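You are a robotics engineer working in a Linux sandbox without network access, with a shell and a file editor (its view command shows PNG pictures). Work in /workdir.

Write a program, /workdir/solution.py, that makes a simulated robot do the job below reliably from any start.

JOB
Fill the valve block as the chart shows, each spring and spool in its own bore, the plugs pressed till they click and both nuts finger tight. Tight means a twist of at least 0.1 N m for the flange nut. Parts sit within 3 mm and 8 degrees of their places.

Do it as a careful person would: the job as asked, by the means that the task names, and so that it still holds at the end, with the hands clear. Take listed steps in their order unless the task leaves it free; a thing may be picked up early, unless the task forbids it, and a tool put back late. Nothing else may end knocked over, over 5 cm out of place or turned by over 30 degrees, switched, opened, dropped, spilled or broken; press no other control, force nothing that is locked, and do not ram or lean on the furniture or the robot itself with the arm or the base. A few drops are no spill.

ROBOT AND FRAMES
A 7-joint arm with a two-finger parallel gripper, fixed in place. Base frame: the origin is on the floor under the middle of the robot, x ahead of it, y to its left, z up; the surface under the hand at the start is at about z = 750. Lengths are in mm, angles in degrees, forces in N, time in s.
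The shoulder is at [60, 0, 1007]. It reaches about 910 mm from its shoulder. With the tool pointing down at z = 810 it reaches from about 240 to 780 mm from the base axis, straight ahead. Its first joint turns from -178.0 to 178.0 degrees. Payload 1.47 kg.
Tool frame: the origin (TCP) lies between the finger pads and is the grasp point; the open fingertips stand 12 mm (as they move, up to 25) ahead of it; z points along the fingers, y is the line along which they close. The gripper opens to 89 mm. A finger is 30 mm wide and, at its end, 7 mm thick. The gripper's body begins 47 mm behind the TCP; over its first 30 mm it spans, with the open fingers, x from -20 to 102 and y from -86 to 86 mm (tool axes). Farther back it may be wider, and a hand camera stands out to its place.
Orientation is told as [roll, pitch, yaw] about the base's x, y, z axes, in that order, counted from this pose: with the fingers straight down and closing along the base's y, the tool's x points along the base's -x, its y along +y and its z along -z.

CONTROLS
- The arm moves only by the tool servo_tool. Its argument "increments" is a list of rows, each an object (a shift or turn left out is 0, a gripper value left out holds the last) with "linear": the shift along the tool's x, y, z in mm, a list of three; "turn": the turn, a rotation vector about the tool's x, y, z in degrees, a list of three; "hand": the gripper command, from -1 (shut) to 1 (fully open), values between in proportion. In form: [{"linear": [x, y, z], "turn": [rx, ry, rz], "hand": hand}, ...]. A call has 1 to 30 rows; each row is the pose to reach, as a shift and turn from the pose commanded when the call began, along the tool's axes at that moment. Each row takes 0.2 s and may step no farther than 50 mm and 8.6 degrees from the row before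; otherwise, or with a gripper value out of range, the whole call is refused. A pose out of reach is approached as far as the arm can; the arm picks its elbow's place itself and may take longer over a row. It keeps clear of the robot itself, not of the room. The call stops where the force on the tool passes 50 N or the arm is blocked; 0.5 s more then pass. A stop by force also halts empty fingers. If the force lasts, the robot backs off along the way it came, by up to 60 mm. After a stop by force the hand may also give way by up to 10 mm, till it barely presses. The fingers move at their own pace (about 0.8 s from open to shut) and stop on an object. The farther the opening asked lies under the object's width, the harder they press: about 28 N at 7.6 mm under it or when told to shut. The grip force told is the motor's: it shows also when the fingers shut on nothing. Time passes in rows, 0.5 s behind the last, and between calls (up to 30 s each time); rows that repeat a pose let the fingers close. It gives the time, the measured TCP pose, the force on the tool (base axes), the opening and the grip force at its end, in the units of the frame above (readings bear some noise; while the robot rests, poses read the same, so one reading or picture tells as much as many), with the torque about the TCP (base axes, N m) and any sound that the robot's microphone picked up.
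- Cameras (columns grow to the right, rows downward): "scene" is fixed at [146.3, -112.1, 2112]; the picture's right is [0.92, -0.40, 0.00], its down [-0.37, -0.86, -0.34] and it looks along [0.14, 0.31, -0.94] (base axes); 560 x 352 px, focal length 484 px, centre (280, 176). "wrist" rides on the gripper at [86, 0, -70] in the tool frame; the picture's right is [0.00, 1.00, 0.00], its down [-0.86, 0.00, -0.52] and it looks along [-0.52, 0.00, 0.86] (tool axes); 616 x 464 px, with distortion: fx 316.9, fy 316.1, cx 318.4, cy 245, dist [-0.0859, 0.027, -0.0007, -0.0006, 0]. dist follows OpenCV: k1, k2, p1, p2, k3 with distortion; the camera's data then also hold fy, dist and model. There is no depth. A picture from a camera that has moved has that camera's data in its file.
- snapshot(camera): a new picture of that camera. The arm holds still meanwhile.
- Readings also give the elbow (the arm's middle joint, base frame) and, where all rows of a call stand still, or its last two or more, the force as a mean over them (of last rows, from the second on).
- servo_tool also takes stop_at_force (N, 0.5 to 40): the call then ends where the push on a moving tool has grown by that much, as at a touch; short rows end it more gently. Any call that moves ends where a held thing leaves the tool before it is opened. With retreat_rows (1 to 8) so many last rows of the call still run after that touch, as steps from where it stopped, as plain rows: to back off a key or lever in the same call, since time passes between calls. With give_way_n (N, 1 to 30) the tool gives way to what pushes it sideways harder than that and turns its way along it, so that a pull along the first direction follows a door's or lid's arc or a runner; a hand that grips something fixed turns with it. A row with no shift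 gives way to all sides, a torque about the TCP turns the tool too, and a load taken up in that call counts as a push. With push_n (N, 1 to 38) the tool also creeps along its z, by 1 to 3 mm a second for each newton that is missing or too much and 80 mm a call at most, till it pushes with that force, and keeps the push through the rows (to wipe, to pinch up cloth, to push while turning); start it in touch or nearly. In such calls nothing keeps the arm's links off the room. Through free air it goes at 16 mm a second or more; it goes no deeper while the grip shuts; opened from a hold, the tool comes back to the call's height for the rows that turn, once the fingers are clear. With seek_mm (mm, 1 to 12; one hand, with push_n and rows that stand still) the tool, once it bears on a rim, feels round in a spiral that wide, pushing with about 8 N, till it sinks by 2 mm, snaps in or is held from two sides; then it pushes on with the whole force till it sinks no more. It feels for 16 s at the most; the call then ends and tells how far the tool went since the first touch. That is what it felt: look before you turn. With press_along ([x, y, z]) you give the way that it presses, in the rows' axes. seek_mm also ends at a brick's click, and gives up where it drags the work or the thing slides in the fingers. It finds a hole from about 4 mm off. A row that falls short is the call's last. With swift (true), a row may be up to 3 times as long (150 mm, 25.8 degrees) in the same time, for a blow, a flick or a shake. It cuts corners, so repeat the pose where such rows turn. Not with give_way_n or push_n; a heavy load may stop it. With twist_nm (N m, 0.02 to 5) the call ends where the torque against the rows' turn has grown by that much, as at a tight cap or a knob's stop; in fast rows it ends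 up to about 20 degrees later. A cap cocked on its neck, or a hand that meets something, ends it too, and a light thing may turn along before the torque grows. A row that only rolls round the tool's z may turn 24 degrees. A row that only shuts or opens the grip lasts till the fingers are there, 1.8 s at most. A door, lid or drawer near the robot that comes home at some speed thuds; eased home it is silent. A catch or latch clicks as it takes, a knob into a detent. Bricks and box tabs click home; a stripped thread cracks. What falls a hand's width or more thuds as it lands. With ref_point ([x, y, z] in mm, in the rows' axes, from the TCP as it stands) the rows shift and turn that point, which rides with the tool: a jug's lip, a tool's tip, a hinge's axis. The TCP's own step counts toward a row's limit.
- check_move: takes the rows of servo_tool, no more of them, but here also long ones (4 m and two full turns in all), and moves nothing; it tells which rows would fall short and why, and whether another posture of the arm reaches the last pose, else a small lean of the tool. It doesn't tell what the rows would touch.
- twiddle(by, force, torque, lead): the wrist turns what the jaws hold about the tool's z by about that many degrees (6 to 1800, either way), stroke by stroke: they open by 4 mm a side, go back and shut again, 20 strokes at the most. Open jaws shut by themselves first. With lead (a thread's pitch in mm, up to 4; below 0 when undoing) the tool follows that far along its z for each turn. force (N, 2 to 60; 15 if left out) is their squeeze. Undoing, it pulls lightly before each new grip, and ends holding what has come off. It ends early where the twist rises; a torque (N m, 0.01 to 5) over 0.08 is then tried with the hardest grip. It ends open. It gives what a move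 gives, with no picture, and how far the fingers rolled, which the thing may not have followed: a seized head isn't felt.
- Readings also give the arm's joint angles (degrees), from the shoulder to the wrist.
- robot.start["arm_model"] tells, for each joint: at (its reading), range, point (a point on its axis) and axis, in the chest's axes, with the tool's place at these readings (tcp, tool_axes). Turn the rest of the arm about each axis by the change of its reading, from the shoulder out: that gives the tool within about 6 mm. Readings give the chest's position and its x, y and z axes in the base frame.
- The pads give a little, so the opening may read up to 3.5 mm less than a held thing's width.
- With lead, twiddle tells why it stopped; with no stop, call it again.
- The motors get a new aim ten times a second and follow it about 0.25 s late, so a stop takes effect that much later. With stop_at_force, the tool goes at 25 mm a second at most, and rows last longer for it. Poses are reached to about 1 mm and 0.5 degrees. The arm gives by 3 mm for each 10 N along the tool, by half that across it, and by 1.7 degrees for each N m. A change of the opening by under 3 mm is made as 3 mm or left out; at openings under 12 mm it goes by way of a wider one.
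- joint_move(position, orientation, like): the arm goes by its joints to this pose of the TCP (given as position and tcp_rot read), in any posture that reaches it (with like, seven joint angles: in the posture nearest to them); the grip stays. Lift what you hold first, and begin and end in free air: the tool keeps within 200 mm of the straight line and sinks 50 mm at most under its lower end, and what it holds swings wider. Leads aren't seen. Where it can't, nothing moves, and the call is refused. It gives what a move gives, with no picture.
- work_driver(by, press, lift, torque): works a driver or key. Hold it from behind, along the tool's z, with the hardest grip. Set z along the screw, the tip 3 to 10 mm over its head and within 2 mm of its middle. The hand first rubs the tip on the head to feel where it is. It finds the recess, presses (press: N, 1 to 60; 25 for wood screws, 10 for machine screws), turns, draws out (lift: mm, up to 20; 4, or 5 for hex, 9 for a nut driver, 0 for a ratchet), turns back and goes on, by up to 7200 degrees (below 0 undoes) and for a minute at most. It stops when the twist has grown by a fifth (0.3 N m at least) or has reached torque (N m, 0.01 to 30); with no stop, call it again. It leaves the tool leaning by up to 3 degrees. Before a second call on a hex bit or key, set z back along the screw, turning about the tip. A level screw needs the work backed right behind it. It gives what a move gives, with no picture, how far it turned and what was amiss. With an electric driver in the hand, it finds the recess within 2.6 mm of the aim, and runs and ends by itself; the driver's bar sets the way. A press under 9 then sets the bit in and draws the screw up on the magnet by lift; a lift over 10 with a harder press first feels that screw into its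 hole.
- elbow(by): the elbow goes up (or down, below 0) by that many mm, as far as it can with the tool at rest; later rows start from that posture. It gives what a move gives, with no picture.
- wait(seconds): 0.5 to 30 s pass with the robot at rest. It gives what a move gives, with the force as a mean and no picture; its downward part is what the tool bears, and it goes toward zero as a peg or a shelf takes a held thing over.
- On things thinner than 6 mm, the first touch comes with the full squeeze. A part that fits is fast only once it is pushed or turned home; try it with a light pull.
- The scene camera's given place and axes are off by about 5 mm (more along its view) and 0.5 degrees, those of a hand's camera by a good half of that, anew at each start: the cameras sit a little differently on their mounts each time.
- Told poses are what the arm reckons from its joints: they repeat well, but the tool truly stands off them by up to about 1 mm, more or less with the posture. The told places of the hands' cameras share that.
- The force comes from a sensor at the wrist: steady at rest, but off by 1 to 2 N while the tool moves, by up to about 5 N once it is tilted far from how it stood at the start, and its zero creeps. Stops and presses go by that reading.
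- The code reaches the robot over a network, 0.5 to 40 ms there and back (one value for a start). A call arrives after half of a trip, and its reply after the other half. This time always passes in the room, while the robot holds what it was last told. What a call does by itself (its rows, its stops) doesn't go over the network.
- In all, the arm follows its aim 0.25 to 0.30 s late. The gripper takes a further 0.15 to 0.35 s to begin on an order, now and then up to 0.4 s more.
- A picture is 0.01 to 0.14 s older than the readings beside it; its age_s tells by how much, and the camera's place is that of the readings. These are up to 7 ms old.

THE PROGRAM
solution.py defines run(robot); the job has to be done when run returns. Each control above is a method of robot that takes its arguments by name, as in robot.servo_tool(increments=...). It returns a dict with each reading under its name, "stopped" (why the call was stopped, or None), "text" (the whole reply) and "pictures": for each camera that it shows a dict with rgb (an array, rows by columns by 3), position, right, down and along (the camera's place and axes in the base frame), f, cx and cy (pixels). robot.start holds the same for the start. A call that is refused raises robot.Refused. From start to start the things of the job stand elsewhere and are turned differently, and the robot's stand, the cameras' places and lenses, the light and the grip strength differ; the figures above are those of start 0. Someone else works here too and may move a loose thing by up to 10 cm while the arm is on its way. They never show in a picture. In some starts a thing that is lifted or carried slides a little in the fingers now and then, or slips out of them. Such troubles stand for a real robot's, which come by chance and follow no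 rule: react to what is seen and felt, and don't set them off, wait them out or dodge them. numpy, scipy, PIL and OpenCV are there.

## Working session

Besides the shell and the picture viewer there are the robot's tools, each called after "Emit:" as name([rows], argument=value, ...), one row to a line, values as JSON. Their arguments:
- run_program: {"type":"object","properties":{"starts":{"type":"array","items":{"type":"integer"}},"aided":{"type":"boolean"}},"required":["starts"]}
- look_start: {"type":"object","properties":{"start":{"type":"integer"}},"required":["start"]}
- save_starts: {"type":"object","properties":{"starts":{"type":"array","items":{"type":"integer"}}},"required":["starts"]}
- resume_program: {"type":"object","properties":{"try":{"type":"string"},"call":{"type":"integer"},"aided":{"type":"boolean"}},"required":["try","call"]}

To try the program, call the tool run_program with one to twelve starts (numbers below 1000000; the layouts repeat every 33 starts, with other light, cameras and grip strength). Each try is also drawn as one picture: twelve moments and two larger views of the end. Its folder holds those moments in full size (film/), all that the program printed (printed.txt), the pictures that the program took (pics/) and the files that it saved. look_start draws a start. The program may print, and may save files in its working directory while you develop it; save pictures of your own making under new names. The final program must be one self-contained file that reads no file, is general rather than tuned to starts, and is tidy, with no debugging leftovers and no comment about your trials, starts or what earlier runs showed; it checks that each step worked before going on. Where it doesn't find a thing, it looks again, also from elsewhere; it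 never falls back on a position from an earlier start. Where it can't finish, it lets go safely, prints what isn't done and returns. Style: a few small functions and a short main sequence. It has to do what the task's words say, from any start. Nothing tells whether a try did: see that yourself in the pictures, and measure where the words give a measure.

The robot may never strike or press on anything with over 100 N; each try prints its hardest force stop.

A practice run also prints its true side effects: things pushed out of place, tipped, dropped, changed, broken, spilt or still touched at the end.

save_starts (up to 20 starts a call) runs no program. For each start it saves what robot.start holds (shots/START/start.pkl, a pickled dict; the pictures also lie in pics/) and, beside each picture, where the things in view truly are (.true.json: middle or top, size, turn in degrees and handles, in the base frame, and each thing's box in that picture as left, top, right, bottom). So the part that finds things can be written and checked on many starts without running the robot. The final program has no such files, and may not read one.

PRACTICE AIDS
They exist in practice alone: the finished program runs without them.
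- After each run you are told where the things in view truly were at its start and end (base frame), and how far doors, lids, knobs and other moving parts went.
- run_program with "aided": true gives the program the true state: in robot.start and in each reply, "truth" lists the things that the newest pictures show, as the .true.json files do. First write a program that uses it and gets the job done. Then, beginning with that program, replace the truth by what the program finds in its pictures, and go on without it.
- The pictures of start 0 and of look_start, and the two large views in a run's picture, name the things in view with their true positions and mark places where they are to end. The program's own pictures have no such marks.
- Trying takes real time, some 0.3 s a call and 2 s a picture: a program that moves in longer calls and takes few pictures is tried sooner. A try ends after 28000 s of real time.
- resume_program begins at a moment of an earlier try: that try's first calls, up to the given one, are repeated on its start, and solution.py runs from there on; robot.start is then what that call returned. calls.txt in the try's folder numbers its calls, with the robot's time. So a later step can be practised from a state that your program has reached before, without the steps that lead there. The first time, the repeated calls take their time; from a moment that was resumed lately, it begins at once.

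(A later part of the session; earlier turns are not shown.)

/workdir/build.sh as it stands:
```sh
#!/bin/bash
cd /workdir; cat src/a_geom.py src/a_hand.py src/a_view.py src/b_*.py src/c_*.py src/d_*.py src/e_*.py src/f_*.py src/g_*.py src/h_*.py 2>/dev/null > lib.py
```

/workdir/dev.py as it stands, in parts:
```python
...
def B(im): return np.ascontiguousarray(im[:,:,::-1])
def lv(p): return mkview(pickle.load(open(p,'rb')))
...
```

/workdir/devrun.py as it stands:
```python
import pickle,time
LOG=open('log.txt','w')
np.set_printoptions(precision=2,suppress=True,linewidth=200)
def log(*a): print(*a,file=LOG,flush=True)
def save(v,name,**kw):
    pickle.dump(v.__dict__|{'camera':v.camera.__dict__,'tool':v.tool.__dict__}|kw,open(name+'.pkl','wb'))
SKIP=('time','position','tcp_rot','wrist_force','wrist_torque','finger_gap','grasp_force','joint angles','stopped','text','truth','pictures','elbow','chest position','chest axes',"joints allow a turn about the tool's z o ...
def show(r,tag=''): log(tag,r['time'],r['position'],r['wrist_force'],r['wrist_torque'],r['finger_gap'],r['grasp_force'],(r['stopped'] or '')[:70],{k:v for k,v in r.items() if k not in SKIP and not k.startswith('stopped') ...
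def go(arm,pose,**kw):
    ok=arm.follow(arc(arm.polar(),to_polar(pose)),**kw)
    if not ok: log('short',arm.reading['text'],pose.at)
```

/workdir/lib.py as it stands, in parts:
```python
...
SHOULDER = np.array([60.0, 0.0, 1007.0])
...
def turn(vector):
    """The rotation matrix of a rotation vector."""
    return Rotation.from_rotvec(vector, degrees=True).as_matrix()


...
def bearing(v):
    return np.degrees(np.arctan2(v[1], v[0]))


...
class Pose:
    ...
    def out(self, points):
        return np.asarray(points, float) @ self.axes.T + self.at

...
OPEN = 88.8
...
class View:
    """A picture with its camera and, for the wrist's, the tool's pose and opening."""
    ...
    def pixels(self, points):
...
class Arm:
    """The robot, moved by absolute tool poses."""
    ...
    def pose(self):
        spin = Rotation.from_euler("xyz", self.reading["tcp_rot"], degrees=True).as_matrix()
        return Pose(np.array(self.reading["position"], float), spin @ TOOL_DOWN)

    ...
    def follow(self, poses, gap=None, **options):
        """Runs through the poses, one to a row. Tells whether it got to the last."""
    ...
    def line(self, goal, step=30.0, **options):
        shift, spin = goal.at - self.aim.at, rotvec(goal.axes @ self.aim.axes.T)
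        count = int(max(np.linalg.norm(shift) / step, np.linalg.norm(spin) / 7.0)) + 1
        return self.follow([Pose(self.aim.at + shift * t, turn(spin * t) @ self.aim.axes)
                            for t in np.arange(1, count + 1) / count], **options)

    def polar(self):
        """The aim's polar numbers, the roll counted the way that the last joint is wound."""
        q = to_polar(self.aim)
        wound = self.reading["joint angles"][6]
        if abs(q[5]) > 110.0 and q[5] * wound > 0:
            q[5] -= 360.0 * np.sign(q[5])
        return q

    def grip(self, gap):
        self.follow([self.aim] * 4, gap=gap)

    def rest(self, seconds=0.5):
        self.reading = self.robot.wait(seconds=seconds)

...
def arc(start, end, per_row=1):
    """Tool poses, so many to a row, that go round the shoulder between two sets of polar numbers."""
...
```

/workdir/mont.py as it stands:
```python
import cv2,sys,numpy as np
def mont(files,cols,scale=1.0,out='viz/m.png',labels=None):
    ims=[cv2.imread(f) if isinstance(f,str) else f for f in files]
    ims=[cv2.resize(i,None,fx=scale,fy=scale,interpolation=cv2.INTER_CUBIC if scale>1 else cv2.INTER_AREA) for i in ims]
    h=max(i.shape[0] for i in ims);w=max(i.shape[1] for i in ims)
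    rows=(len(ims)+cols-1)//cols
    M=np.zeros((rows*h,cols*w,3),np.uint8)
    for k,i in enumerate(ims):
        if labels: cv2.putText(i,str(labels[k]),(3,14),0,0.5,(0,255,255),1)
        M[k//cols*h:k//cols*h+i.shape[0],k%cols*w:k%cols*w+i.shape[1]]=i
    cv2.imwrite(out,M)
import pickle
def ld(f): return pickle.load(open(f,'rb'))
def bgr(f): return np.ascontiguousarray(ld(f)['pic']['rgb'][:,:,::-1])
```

View /workdir/start0/pics/000_scene.png

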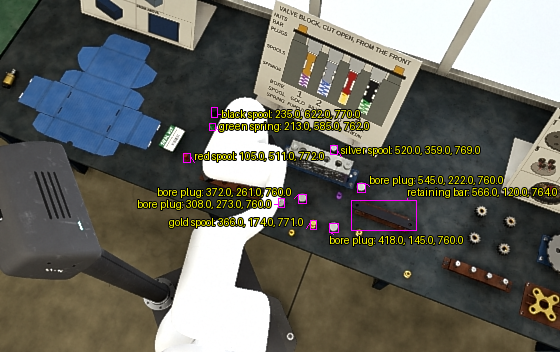

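View /workdir/runs/007_start0/film.png

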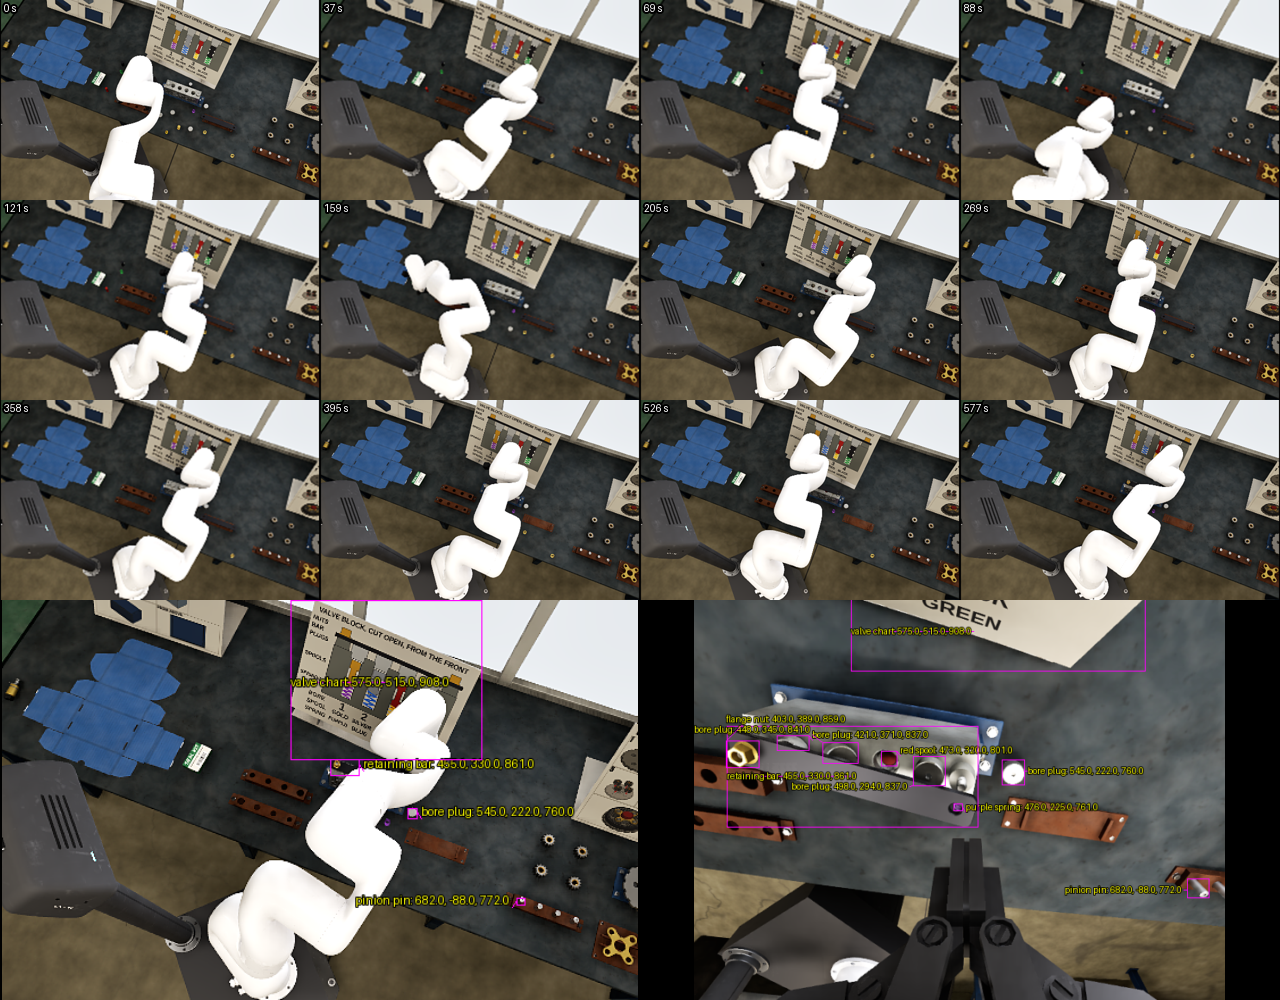

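```bash
cd /workdir && cat runs/007_start0/log.txt | cut -c1-260 | head -120; python -c "
import cv2
print(cv2.imread('runs/007_start0/film/03_88s.png').shape)"
```

```text
[459.51 331.25 831.45] -45.11214191384331 [ 0.18  1.35 -0.6  -0.13  0.16  0.34] 0.9191919191919192
purple grip 33.9 [478.7, 224.2, 808.4] [0.0, -0.3, -0.1] [0.04, 0.0, 0.0] 0.0 22.2  {'mean force': [-0.07, -0.31, 0.05], 'stops so far': '1, the hardest at 50 N'}
 lifted 35.9 [478.4, 224.1, 848.6] [0.2, -0.3, 0.0] [0.04, 0.02, -0.01] 0.0 21.4  {'mean force': [-0.03, -0.22, -0.08], 'stops so far': '1, the hardest at 50 N'}
 in 46.4 [421.7, 370.1, 858.1] [0.4, -0.3, 0.3] [0.04, 0.01, 0.0] 0.0 21.5  {'stops so far': '1, the hardest at 50 N'}
[-54.2    0.63  26.65]
 open 48.4 [421.6, 369.8, 859.0] [-0.9, -0.9, 2.5] [0.11, 0.02, 0.02] 21.6 0.0  {'mean force': [-0.62, -0.72, 2.0], 'stops so far': '1, the hardest at 50 N'}
   truth []
gold grip 61.5 [365.9, 174.0, 808.3] [-0.1, 0.0, 0.0] [0.01, -0.02, 0.0] 14.4 27.7  {'mean force': [-0.05, -0.12, -0.06], 'stops so far': '1, the hardest at 50 N'}
 lifted 63.5 [366.0, 174.6, 848.3] [0.2, -0.5, -0.2] [0.08, 0.03, 0.0] 14.4 28.4  {'mean force': [-0.06, -0.34, -0.3], 'stops so far': '1, the hardest at 50 N'}
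 in 70.7 [421.6, 370.1, 876.8] [0.0, -0.2, -0.3] [0.04, 0.01, 0.0] 14.4 27.6 stopped in row 8: the force on the tool changed by as much as was aske {'stops so far': '1, the hardest at 50 N'}
[-54.27   0.56  45.35]
 open 72.5 [421.6, 370.2, 876.7] [0.1, -0.2, 0.0] [0.03, 0.01, -0.01] 22.0 0.0  {'mean force': [0.1, -0.26, -0.05], 'stops so far': '1, the hardest at 50 N'}
   truth [([-54.6, 0.1, -46.4], 0, [764.0, 807.0])]
blue grip 85.9 [224.3, 238.6, 792.4] [0.3, -0.4, 0.0] [0.06, 0.05, 0.0] 16.8 27.8  {'mean force': [0.05, -0.26, -0.01], 'stops so far': '1, the hardest at 50 N'}
 lifted 87.9 [223.9, 238.8, 832.5] [-0.1, -0.1, -0.1] [0.03, -0.02, 0.0] 16.8 27.7  {'mean force': [0.13, -0.26, -0.22], 'stops so far': '1, the hardest at 50 N'}
 in 95.5 [447.0, 343.6, 858.9] [0.0, -0.4, 1.4] [0.01, 0.01, 0.01] 16.8 27.8  {'stops so far': '1, the hardest at 50 N'}
[-17.57  -0.15  27.45]
 open 97.3 [447.2, 343.8, 858.8] [0.4, 0.5, 2.3] [-0.02, -0.03, 0.01] 24.8 0.0  {'mean force': [0.34, 0.07, 2.22], 'stops so far': '1, the hardest at 50 N'}
   truth [([-18.6, 0.8, -54.4], 0, [764.0, 790.0])]
silver grip 109.9 [520.4, 358.8, 803.5] [-0.3, -0.7, 0.5] [0.08, 0.02, 0.0] 17.6 28.1  {'mean force': [0.29, -0.21, 2.28], 'stops so far': '1, the hardest at 50 N'}
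 lifted 111.9 [520.1, 358.4, 843.8] [0.0, -0.3, -0.6] [0.06, -0.01, 0.0] 17.6 28.1  {'mean force': [0.08, -0.39, -0.68], 'stops so far': '1, the hardest at 50 N'}
 in 119.6 [446.6, 344.6, 859.0] [-0.3, 0.7, 0.1] [0.06, 0.06, 0.0] 17.6 27.5 stopped in row 11: the force on the tool changed by as much as was ask {'stops so far': '1, the hardest at 50 N'}
[-18.56   0.27  27.55]
 open 121.4 [446.8, 344.3, 859.0] [0.3, -0.3, -0.2] [0.04, 0.05, 0.0] 26.4 0.0  {'mean force': [0.08, -0.01, 0.05], 'stops so far': '1, the hardest at 50 N'}
   truth [([-18.6, 0.8, -27.4], 0, [785.0, 824.0])]
yellow grip 134.8 [302.0, 178.1, 786.3] [0.2, -0.5, -0.3] [0.07, 0.04, 0.0] 12.3 28.6  {'mean force': [0.04, -0.39, -0.1], 'stops so far': '1, the hardest at 50 N'}
 lifted 136.8 [301.9, 178.5, 826.4] [0.1, -0.4, -0.2] [0.06, 0.02, -0.01] 12.3 28.2  {'mean force': [-0.03, -0.32, -0.15], 'stops so far': '1, the hardest at 50 N'}
 in 144.3 [472.6, 318.1, 858.9] [0.1, 0.1, 0.6] [0.08, 0.01, 0.0] 12.3 27.8 stopped in row 5: the force on the tool changed by as much as was aske {'stops so far': '1, the hardest at 50 N'}
[18.56 -0.01 27.45]
 open 146.1 [472.6, 318.1, 859.0] [0.3, -0.6, 0.4] [0.07, 0.04, 0.0] 20.4 0.0  {'mean force': [0.21, -0.3, 0.37], 'stops so far': '1, the hardest at 50 N'}
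   truth [([17.5, 1.6, -57.4], 0, [764.0, 784.0])]
red grip 160.7 [104.4, 510.6, 809.7] [0.2, -0.3, -0.1] [0.04, 0.03, -0.01] 12.7 27.3  {'mean force': [0.14, -0.39, 0.04], 'stops so far': '1, the hardest at 50 N'}
 lifted 162.7 [104.4, 510.7, 849.5] [0.1, -0.4, 0.0] [0.06, 0.03, 0.0] 12.7 27.8  {'mean force': [0.05, -0.45, -0.23], 'stops so far': '1, the hardest at 50 N'}
 in 172.0 [471.7, 318.5, 859.0] [1.6, 1.5, 0.8] [0.14, -0.03, 0.01] 12.7 28.0  {'stops so far': '1, the hardest at 50 N'}
[17.64 -0.36 27.55]
 open 173.8 [471.8, 318.5, 859.0] [0.2, 0.1, 2.9] [0.0, 0.02, 0.0] 20.4 0.0  {'mean force': [0.5, 0.2, 2.7], 'stops so far': '1, the hardest at 50 N'}
   truth [([17.5, 1.6, -30.4], 0, [779.0, 824.0])]
green grip 188.4 [212.6, 584.6, 791.1] [0.1, -0.4, 0.3] [0.07, 0.01, 0.0] 15.2 28.4  {'mean force': [0.18, -0.34, 0.03], 'stops so far': '1, the hardest at 50 N'}
 lifted 190.4 [212.3, 584.5, 831.0] [0.3, -0.4, 0.0] [0.06, 0.05, 0.0] 15.2 28.1  {'mean force': [0.17, -0.23, -0.07], 'stops so far': '1, the hardest at 50 N'}
 in 198.6 [497.8, 292.9, 865.4] [-0.4, -0.2, 0.7] [0.09, 0.01, -0.01] 15.2 28.2 stopped in row 6: the force on the tool changed by as much as was aske {'stops so far': '1, the hardest at 50 N'}
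[54.2   0.06 33.95]
 open 200.3 [497.9, 292.9, 865.4] [0.1, -0.3, 0.1] [0.06, 0.02, -0.01] 23.1 0.1  {'mean force': [-0.04, -0.32, 0.08], 'stops so far': '1, the hardest at 50 N'}
   truth [([53.6, 1.0, -55.4], 0, [764.0, 788.0])]
black grip 216.8 [233.0, 621.0, 805.8] [0.2, -0.3, 0.2] [0.05, 0.05, 0.0] 16.0 27.9  {'mean force': [0.14, -0.4, -0.03], 'stops so far': '1, the hardest at 50 N'}
 lifted 218.8 [233.1, 621.0, 845.7] [0.1, -0.3, -0.3] [0.06, 0.02, 0.0] 16.0 27.9  {'mean force': [0.08, -0.36, -0.3], 'stops so far': '1, the hardest at 50 N'}
 in 227.2 [497.1, 292.8, 875.0] [-0.7, -0.1, 0.4] [0.1, 0.05, -0.01] 16.0 28.0 stopped in row 7: the force on the tool changed by as much as was aske {'stops so far': '1, the hardest at 50 N'}
[53.78 -0.5  43.55]
 open 229.0 [497.1, 292.8, 875.0] [0.1, -0.4, -0.1] [0.07, 0.03, -0.01] 23.7 0.1  {'mean force': [0.01, -0.25, -0.03], 'stops so far': '1, the hardest at 50 N'}
   truth [([53.6, 1.0, -28.4], 0, [783.0, 824.0])]
plug0 grip 245.8 [417.5, 145.9, 785.5] [0.0, -0.1, 0.3] [0.01, 0.02, -0.01] 24.1 28.1  {'mean force': [0.04, -0.3, 0.26], 'stops so far': '1, the hardest at 50 N'}
 lifted 247.8 [417.8, 145.6, 825.5] [0.1, -0.4, -0.4] [0.05, 0.03, -0.01] 24.1 28.3  {'mean force': [0.13, -0.31, -0.36], 'stops so far': '1, the hardest at 50 N'}
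 in 258.7 [422.1, 369.4, 866.8] [0.1, -0.7, -0.2] [0.08, 0.02, 0.0] 24.1 27.8 stopped in row 6: the force on the tool changed by as much as was aske {'stops so far': '1, the hardest at 50 N'}
[-53.42   0.42  35.35]
 in 261.0 [421.8, 369.4, 862.7] [1.0, -1.1, 0.9] [0.03, 0.04, 0.0] 24.1 28.3 stopped in row 9: the force on the tool changed by as much as was aske {'stops so far': '1, the hardest at 50 N'}
[-53.64   0.21  31.25]
 in 262.6 [421.8, 369.4, 862.7] [0.5, -1.9, 1.1] [0.07, 0.0, 0.0] 24.1 28.0 stopped in row 5: the force on the tool changed by as much as was aske {'stops so far': '1, the hardest at 50 N'}
[-53.64   0.21  31.25]
 in 264.2 [421.8, 369.5, 862.7] [2.1, -2.0, 0.8] [0.01, -0.01, -0.01] 24.1 28.2 stopped in row 5: the force on the tool changed by as much as was aske {'stops so far': '1, the hardest at 50 N'}
[-53.71   0.28  31.25]
 open 266.0 [420.9, 370.0, 862.5] [0.4, -0.4, -0.2] [0.07, 0.07, -0.02] 33.5 0.1  {'mean force': [0.63, -0.59, -0.04], 'stops so far': '1, the hardest at 50 N'}
   truth [([-55.3, 0.8, 5.6], 0, [827.0, 847.0]), ([137.7, -16.5, -71.4], 0, [750.0, 770.0])]
plug1 grip 281.5 [370.7, 261.9, 784.9] [0.3, -0.7, 0.0] [0.12, 0.04, -0.01] 24.1 27.9  {'mean force': [0.21, -0.36, -0.03], 'stops so far': '1, the hardest at 50 N'}
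 lifted 283.5 [370.9, 261.9, 824.9] [0.3, -0.3, -0.5] [0.05, 0.04, -0.01] 24.1 28.0  {'mean force': [0.21, -0.48, -0.46], 'stops so far': '1, the hardest at 50 N'}
 in 293.7 [445.5, 345.0, 868.7] [0.2, -0.3, -0.5] [0.05, 0.02, -0.01] 24.1 27.7 stopped in row 4: the force on the tool changed by as much as was aske {'stops so far': '1, the hardest at 50 N'}
[-19.62  -0.22  37.25]
 in 295.3 [446.1, 345.1, 868.9] [-0.1, -0.7, 0.7] [0.05, 0.05, -0.01] 24.1 28.2 stopped in row 5: the force on the tool changed by as much as was aske {'stops so far': '1, the hardest at 50 N'}
[-19.27   0.27  37.45]
 in 296.9 [446.1, 344.7, 868.9] [-0.3, -1.5, 0.6] [0.04, 0.05, -0.01] 24.1 28.1 stopped in row 5: the force on the tool changed by as much as was aske {'stops so far': '1, the hardest at 50 N'}
[-18.99  -0.01  37.45]
 in 298.6 [446.1, 344.7, 868.9] [-0.1, -0.5, 0.6] [0.05, 0.01, -0.01] 24.1 27.8 stopped in row 5: the force on the tool changed by as much as was aske {'stops so far': '1, the hardest at 50 N'}
[-18.99  -0.01  37.45]
 open 300.3 [446.1, 344.7, 868.9] [0.2, -0.3, 0.0] [0.05, 0.04, -0.01] 33.5 0.1  {'mean force': [0.15, -0.33, -0.07], 'stops so far': '1, the hardest at 50 N'}
   truth [([-55.3, 0.8, 5.6], 0, [827.0, 847.0]), ([-17.9, 1.5, 9.6], 38, [825.0, 856.0]), ([137.7, -16.5, -71.4], 0, [750.0, 770.0])]
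plug2 grip 314.2 [547.8, 221.0, 819.2] [0.0, -0.4, -0.4] [0.06, 0.01, -0.01] 0.0 22.5  {'mean force': [0.11, -0.48, -0.09], 'stops so far': '2, the hardest at 50 N'}
 lifted 316.2 [547.6, 221.6, 859.2] [0.4, -0.2, -0.3] [0.03, 0.05, -0.01] 0.0 22.4  {'mean force': [0.1, -0.23, -0.39], 'stops so far': '2, the hardest at 50 N'}
 in 326.1 [472.4, 319.5, 858.1] [0.0, -0.6, 0.4] [0.06, 0.03, 0.0] 0.0 22.8 stopped in row 11: the force on the tool changed by as much as was ask {'stops so far': '2, the hardest at 50 N'}
[17.43  0.84 26.65]
 in 327.8 [472.5, 319.5, 858.1] [0.0, -0.9, 1.0] [0.06, 0.07, 0.0] 0.0 22.8 stopped in row 5: the force on the tool changed by as much as was aske {'stops so far': '2, the hardest at 50 N'}
[17.5   0.91 26.65]
 in 329.5 [472.5, 319.6, 858.1] [0.1, -0.6, 0.6] [0.03, 0.06, 0.0] 0.0 22.8 stopped in row 5: the force on the tool changed by as much as was aske {'stops so far': '2, the hardest at 50 N'}
[17.43  0.98 26.65]
 in 331.2 [472.6, 319.6, 858.1] [0.1, -0.8, 0.7] [0.05, 0.08, 0.0] 0.0 22.8 stopped in row 5: the force on the tool changed by as much as was aske {'stops so far': '2, the hardest at 50 N'}
[17.5   1.05 26.65]
 open 333.1 [472.0, 318.7, 858.6] [-0.2, -0.5, 0.8] [0.06, 0.07, 0.01] 34.1 0.0  {'mean force': [-0.13, -0.58, 0.72], 'stops so far': '2, the hardest at 50 N'}
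   truth [([-55.3, 0.8, 5.6], 0, [827.0, 847.0]), ([-17.9, 1.5, 9.6], 38, [825.0, 856.0]), ([137.7, -16.5, -71.4], 0, [750.0, 770.0])]
plug3 grip 349.1 [307.7, 271.9, 785.5] [0.3, -0.4, 0.0] [0.05, 0.05, -0.01] 24.1 27.8  {'mean force': [0.27, -0.39, -0.17], 'stops so far': '2, the hardest at 50 N'}
 lifted 351.2 [307.6, 271.9, 826.1] [0.3, -0.3, -0.3] [0.05, 0.05, -0.01] 24.1 28.2  {'mean force': [0.18, -0.35, -0.35], 'stops so far': '2, the hardest at 50 N'}
 in 361.8 [497.5, 293.4, 867.7] [0.1, 0.3, 0.0] [0.06, 0.04, -0.01] 23.7 28.1 stopped in row 5: the force on the tool changed by as much as was aske {'stops so far': '2, the hardest at 50 N'}
[53.63  0.2  36.25]
 in 364.1 [497.2, 293.3, 862.7] [0.6, 2.0, 0.8] [0.14, 0.07, -0.01] 23.7 27.9 stopped in row 9: the force on the tool changed by as much as was aske {'stops so far': '2, the hardest at 50 N'}
[53.49 -0.08 31.25]
 in 365.8 [497.4, 293.3, 862.7] [1.1, 2.3, 0.1] [0.14, 0.03, 0.0] 23.7 28.3 stopped in row 5: the force on the tool changed by as much as was aske {'stops so far': '2, the hardest at 50 N'}
[53.63  0.06 31.25]
 in 367.4 [497.4, 293.2, 862.7] [1.1, 2.3, 0.5] [0.14, 0.05, 0.0] 23.7 28.2 stopped in row 5: the force on the tool changed by as much as was aske {'stops so far': '2, the hardest at 50 N'}
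[53.7  -0.01 31.25]
 open 369.1 [497.6, 291.3, 862.8] [0.4, -0.4, -0.2] [0.07, 0.07, -0.01] 33.5 0.0  {'mean force': [0.57, 0.58, -0.1], 'stops so far': '2, the hardest at 50 N'}
   truth [([-55.3, 0.8, 5.6], 0, [827.0, 847.0]), ([-17.9, 1.5, 9.6], 38, [825.0, 856.0]), ([137.7, -16.5, -71.4], 0, [750.0, 770.0]), ([53.6, 1.0, 5.6], 0, [827.0, 847.0])]
bar grip 381.2 [566.3, 118.4, 785.2] [-0.7, -0.3, 1.8] [0.18, 0.14, 0.05] 26.0 28.3  {'mean force': [0.3, -0.4, 0.17], 'stops so far': '2, the hardest at 50 N'}
 lifted 383.2 [566.1, 118.1, 825.2] [0.1, -0.4, -2.0] [0.06, 0.02, -0.01] 26.0 27.9  {'mean force': [0.39, -0.34, -2.06], 'stops so far': '2, the hardest at 50 N'}
 in 390.2 [460.2, 329.9, 879.2] [0.6, 0.0, 0.2] [0.09, 0.09, 0.03] 26.0 28.1 stopped in row 5: the force on the tool changed by as much as was aske {'stops so far': '2, the hardest at 50 N'}
[ 1.45 -0.46 47.75]
   truth [([-0.9, 0.2, 25.6], 5, [846.0, 868.0])]
nut0 grip 404.2 [480.2, 102.1, 779.5] [0.6, -0.4, 0.3] [0.05, 0.07, -0.01] 13.3 27.7  {'mean force': [0.54, -0.44, 0.11], 'stops so far': '2, the hardest at 50 N'}
 lifted 406.3 [479.9, 102.6, 819.0] [0.6, -0.2, -0.3] [0.04, 0.1, -0.01] 13.3 28.6  {'mean force': [0.49, -0.38, -0.24], 'stops so far': '2, the hardest at 50 N'}
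 in 414.6 [402.1, 387.3, 889.9] [1.2, -0.9, 0.3] [0.04, 0.13, -0.03] 12.7 27.9 stopped in row 3: the force on the tool changed by as much as was aske {'stops so far': '2, the hardest at 50 N'}
[-80.22  -1.12  58.45]
tw 476.7 [402.9, 388.0, 885.6] [0.9, -0.3, -0.1] [0.06, 0.14, -0.01] 21.2 0.0  {'mean force': [0.51, -0.39, -0.2], 'stops so far': '2, the hardest at 50 N', 'fingers rolled': 1050.0, 'strokes': 7}
[-80.15  -0.06  54.15] [0.0, 0.7, 74.9]
time: 476.7
position: [402.9, 388.0, 885.6]
tcp_rot: [0.0, 0.7, 74.9]
wrist_force: [0.9, -0.3, -0.1]
mean force: [0.51, -0.39, -0.2]
wrist_torque: [0.06, 0.14, -0.01]
finger_gap: 21.2
grasp_force: 0.0
joint angles: [40.7, 14.7, 8.5, 112.4, -3.1, 53.8, 155.9]
elbow: [148.9, 87.0, 1277.1]
chest position: [0.0, -0.1, 1007.1]
chest axes: [[1.0, 0.0, 0.0], [0.0, 1.0, 0.0], [0.0, 0.0, 1.0]]
(400, 640, 3)
```

```bash
cd /workdir && cat > exp6.py <<'EOF'
def run(robot):
    arm=Arm(robot)
    q=arm.polar();q[0]=400;q[5]=0;q[2]=1150
    arm.follow(arc(arm.polar(),q))
    cam=View(robot.start['pictures']['scene']).camera
    at=cam.out([170,-20,520])
    log(at)
    z=cam.axes[:,0]
    # bring tool to horizontal in steps
    def axes(roll):
        x=turn(z*roll)@(-cam.axes[:,2]);return np.c_[x,np.cross(z,x),z]
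    arm.follow(arc(arm.polar(),np.array([430,bearing(at-SHOULDER),1300,0,-45,0.])))
    arm.line(Pose(at,axes(0)));log(arm.reading['text'])
    n=0
    for roll in (0,45,90,135,180):
        arm.line(Pose(at,axes(roll)))
        for gap in (OPEN,24):
            arm.grip(gap);arm.rest()
            v=View(robot.snapshot(camera='scene')['pictures']['scene'],arm.pose,arm.gap);save(v,'h%d'%n);n+=1
            log(roll,arm.pose.at,arm.reading['joint angles'])
EOF
./build.sh; cat lib.py devrun.py exp6.py > solution.py
```

```text
(no output)
```

Emit:
run_program(starts=[0], aided=true)

```text
start 0: the program ran to its end; ended at 51 s after 38 calls; force stops 0; side effects: none; picture: runs/012_start0/film.png
truly, at the start (base frame, mm): purple spring middle [476.0, 225.0, 761.0], turned -93.0 degrees; gold spool middle [366.0, 174.0, 771.0], turned 30.0 degrees; blue spring middle [224.0, 239.0, 763.0], turned -150.0 degrees; silver spool middle [520.0, 359.0, 769.0], turned -3.0 degrees; yellow spring middle [302.0, 179.0, 760.0], turned -73.0 degrees; red spool middle [105.0, 511.0, 772.0], turned -154.0 degrees; green spring middle [213.0, 585.0, 762.0], turned 117.0 degrees; black spool middle [235.0, 622.0, 770.0], turned -132.0 degrees; retaining bar middle [566.0, 120.0, 764.0], turned -45.0 degrees; bore plug middle [418.0, 145.0, 760.0], turned 114.0 degrees; bore plug middle [372.0, 261.0, 760.0], turned -113.0 degrees; bore plug middle [545.0, 222.0, 760.0], turned 75.0 degrees; bore plug middle [308.0, 273.0, 760.0], turned -157.0 degrees; flange nut middle [481.0, 103.0, 755.0], turned 161.0 degrees; flange nut middle [552.0, -56.0, 755.0], turned -79.0 degrees
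truly, at the end (base frame, mm): gold spool middle [366.0, 174.0, 771.0], turned 30.0 degrees; black spool middle [235.0, 622.0, 770.0], turned -132.0 degrees; retaining bar middle [566.0, 120.0, 764.0], turned -45.0 degrees; bore plug middle [418.0, 145.0, 760.0], turned 114.0 degrees; bore plug middle [308.0, 273.0, 760.0], turned -157.0 degrees
```

```bash
cd /workdir && tail -12 runs/012_start0/log.txt; cat > t11.py <<'EOF'
from dev import *
ims=[]
for n in (0,1,4,5,8,9):
    v=lv(f'runs/012_start0/h{n}.pkl')
    k=2
    im=cv2.resize(B((255*(v.rgb/255)**0.7).astype(np.uint8)),None,fx=k,fy=k,interpolation=cv2.INTER_CUBIC)
    ims.append(im[40:600,300:1000])
mont(ims,2,0.95)
EOF
python t11.py
```

```text
chest position: [0.0, -0.1, 1007.1]
chest axes: [[1.0, 0.0, 0.0], [0.0, 1.0, 0.0], [0.0, 0.0, 1.0]]
0 [ 380.6    0.9 1629.8] [-20.1, -36.3, 14.5, 82.5, -20.7, 47.1, 43.1]
0 [ 380.6    0.9 1629.8] [-20.1, -36.3, 14.5, 82.5, -20.7, 47.1, 43.1]
45 [ 381.    -0.2 1630.3] [-30.4, -38.0, 16.9, 82.8, -9.1, 45.6, 81.9]
45 [ 381.    -0.1 1630.3] [-30.4, -38.0, 16.9, 82.8, -9.1, 45.6, 81.9]
90 [ 380.3    1.1 1629.9] [-29.0, -38.0, 16.5, 83.1, -10.3, 45.4, 127.6]
90 [ 380.3    1.1 1629.9] [-29.0, -38.0, 16.5, 83.1, -10.3, 45.4, 127.6]
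135 [ 380.9    0.1 1630.1] [-29.2, -37.9, 16.6, 83.0, -10.5, 45.4, 172.6]
135 [ 380.9    0.1 1630.1] [-29.2, -37.9, 16.6, 83.0, -10.5, 45.4, 172.6]
180 [ 380.9    0.3 1630.2] [-30.3, -38.1, 16.9, 83.0, -9.3, 45.4, 176.0]
180 [ 380.9    0.3 1630.2] [-30.3, -38.1, 16.9, 83.0, -9.3, 45.4, 176.0]
```

View /workdir/viz/m.png

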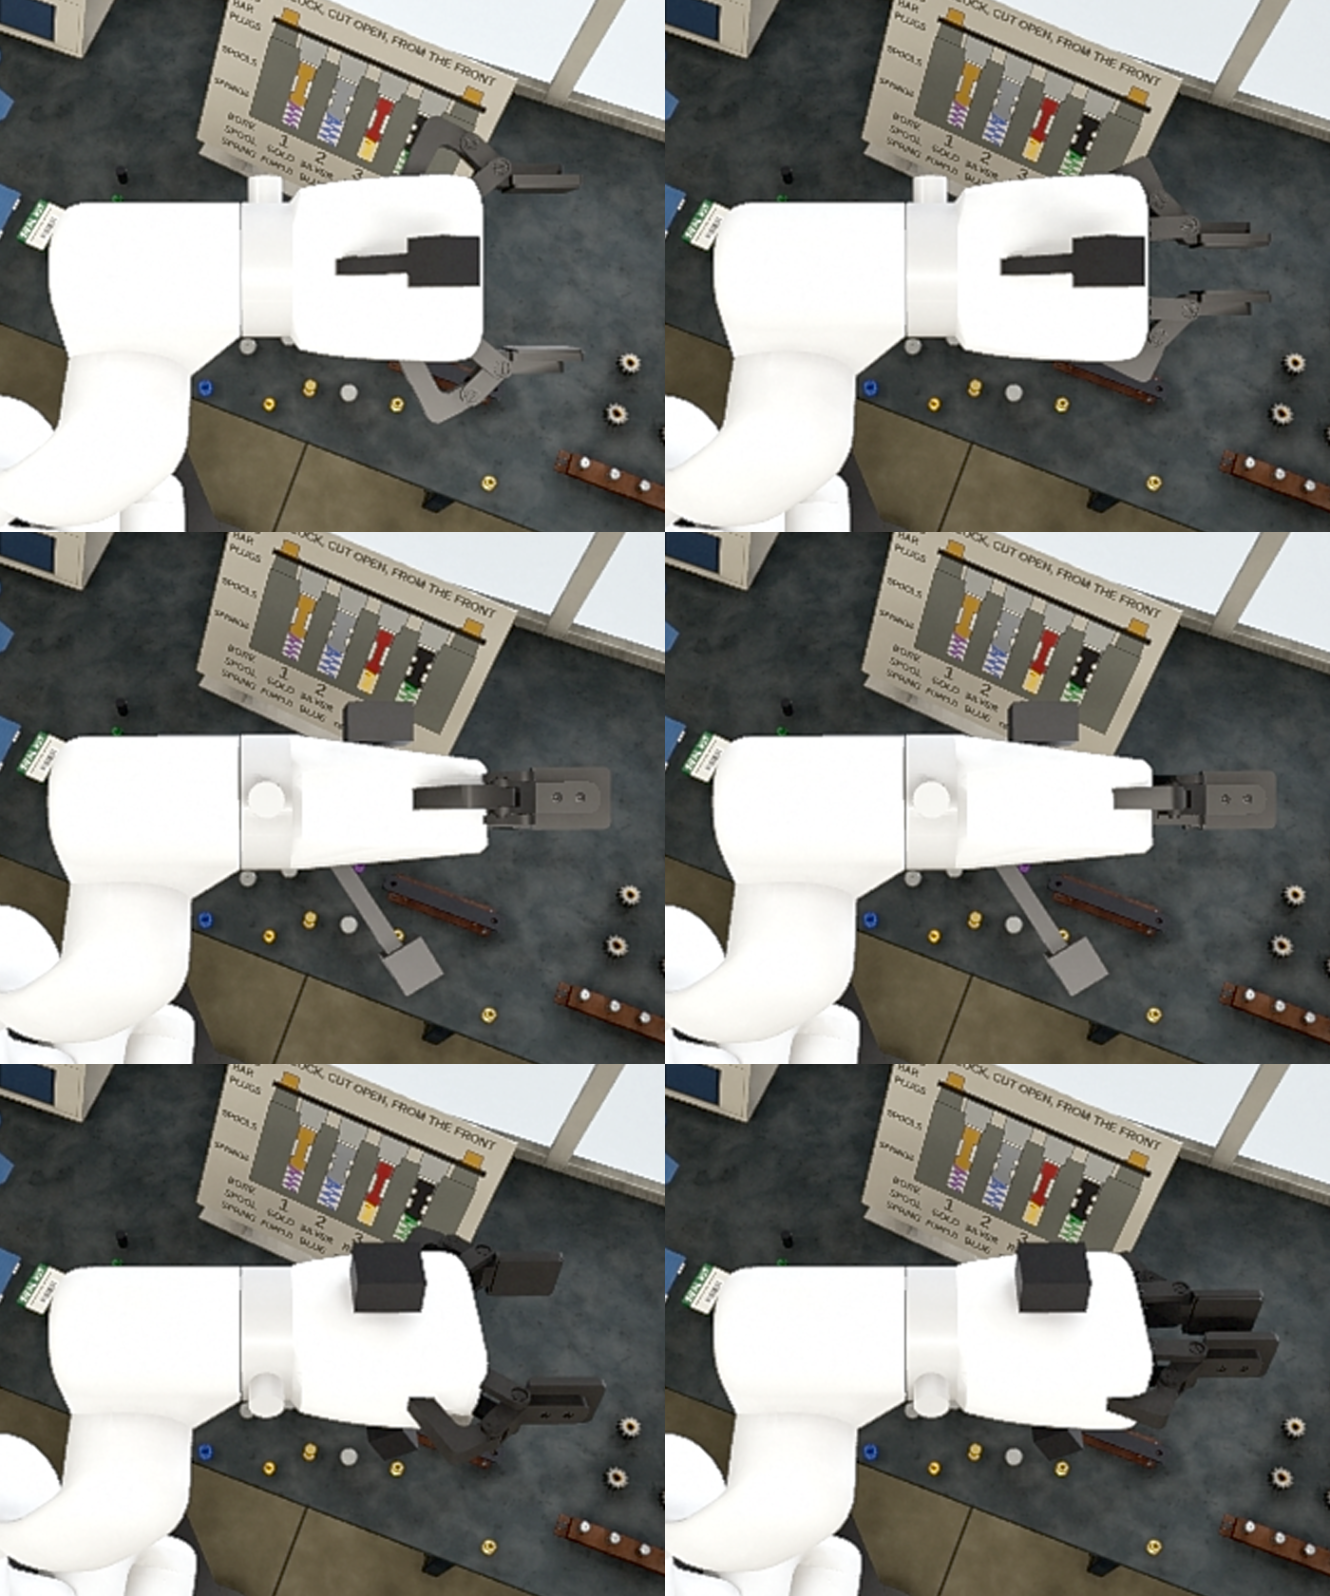

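```bash
cd /workdir && cat > t11.py <<'EOF'
from dev import *
def rect(n,which,off=0,k=3):
    v=lv(f'runs/012_start0/h{n}.pkl')
    zs=np.arange(-290,40,1/k);ws=np.arange(-110,115,1/k)
    Z,W=np.meshgrid(zs,ws)
    P=np.stack([W,0*Z+off,Z],-1) if which=='x' else np.stack([0*Z+off,W,Z],-1)
    im=B(cv2.remap((255*(v.rgb/255)**0.7).astype(np.uint8),v.pixels(v.tool.out(P)).astype(np.float32),None,cv2.INTER_CUBIC))
    for z in range(-280,40,20):
        x=int((z+290)*k);cv2.line(im,(x,0),(x,im.shape[0]),(0,160,255),1) if z%40==0 else None;cv2.putText(im,str(z),(x-12,12),0,0.35,(0,0,255),1)
    for w in range(-100,115,20):
        y=int((w+110)*k);cv2.line(im,(0,y),(im.shape[1],y),(0,160,255),1);cv2.putText(im,str(w),(2,y-2),0,0.4,(0,0,255),1)
    return im
mont([rect(5,'x'),rect(1,'y',0)],1,1)
cv2.imwrite('viz/m2.png',np.vstack([rect(0,'y',0),rect(0,'y',100)]))
EOF
python t11.py
```

```text
(no output)
```

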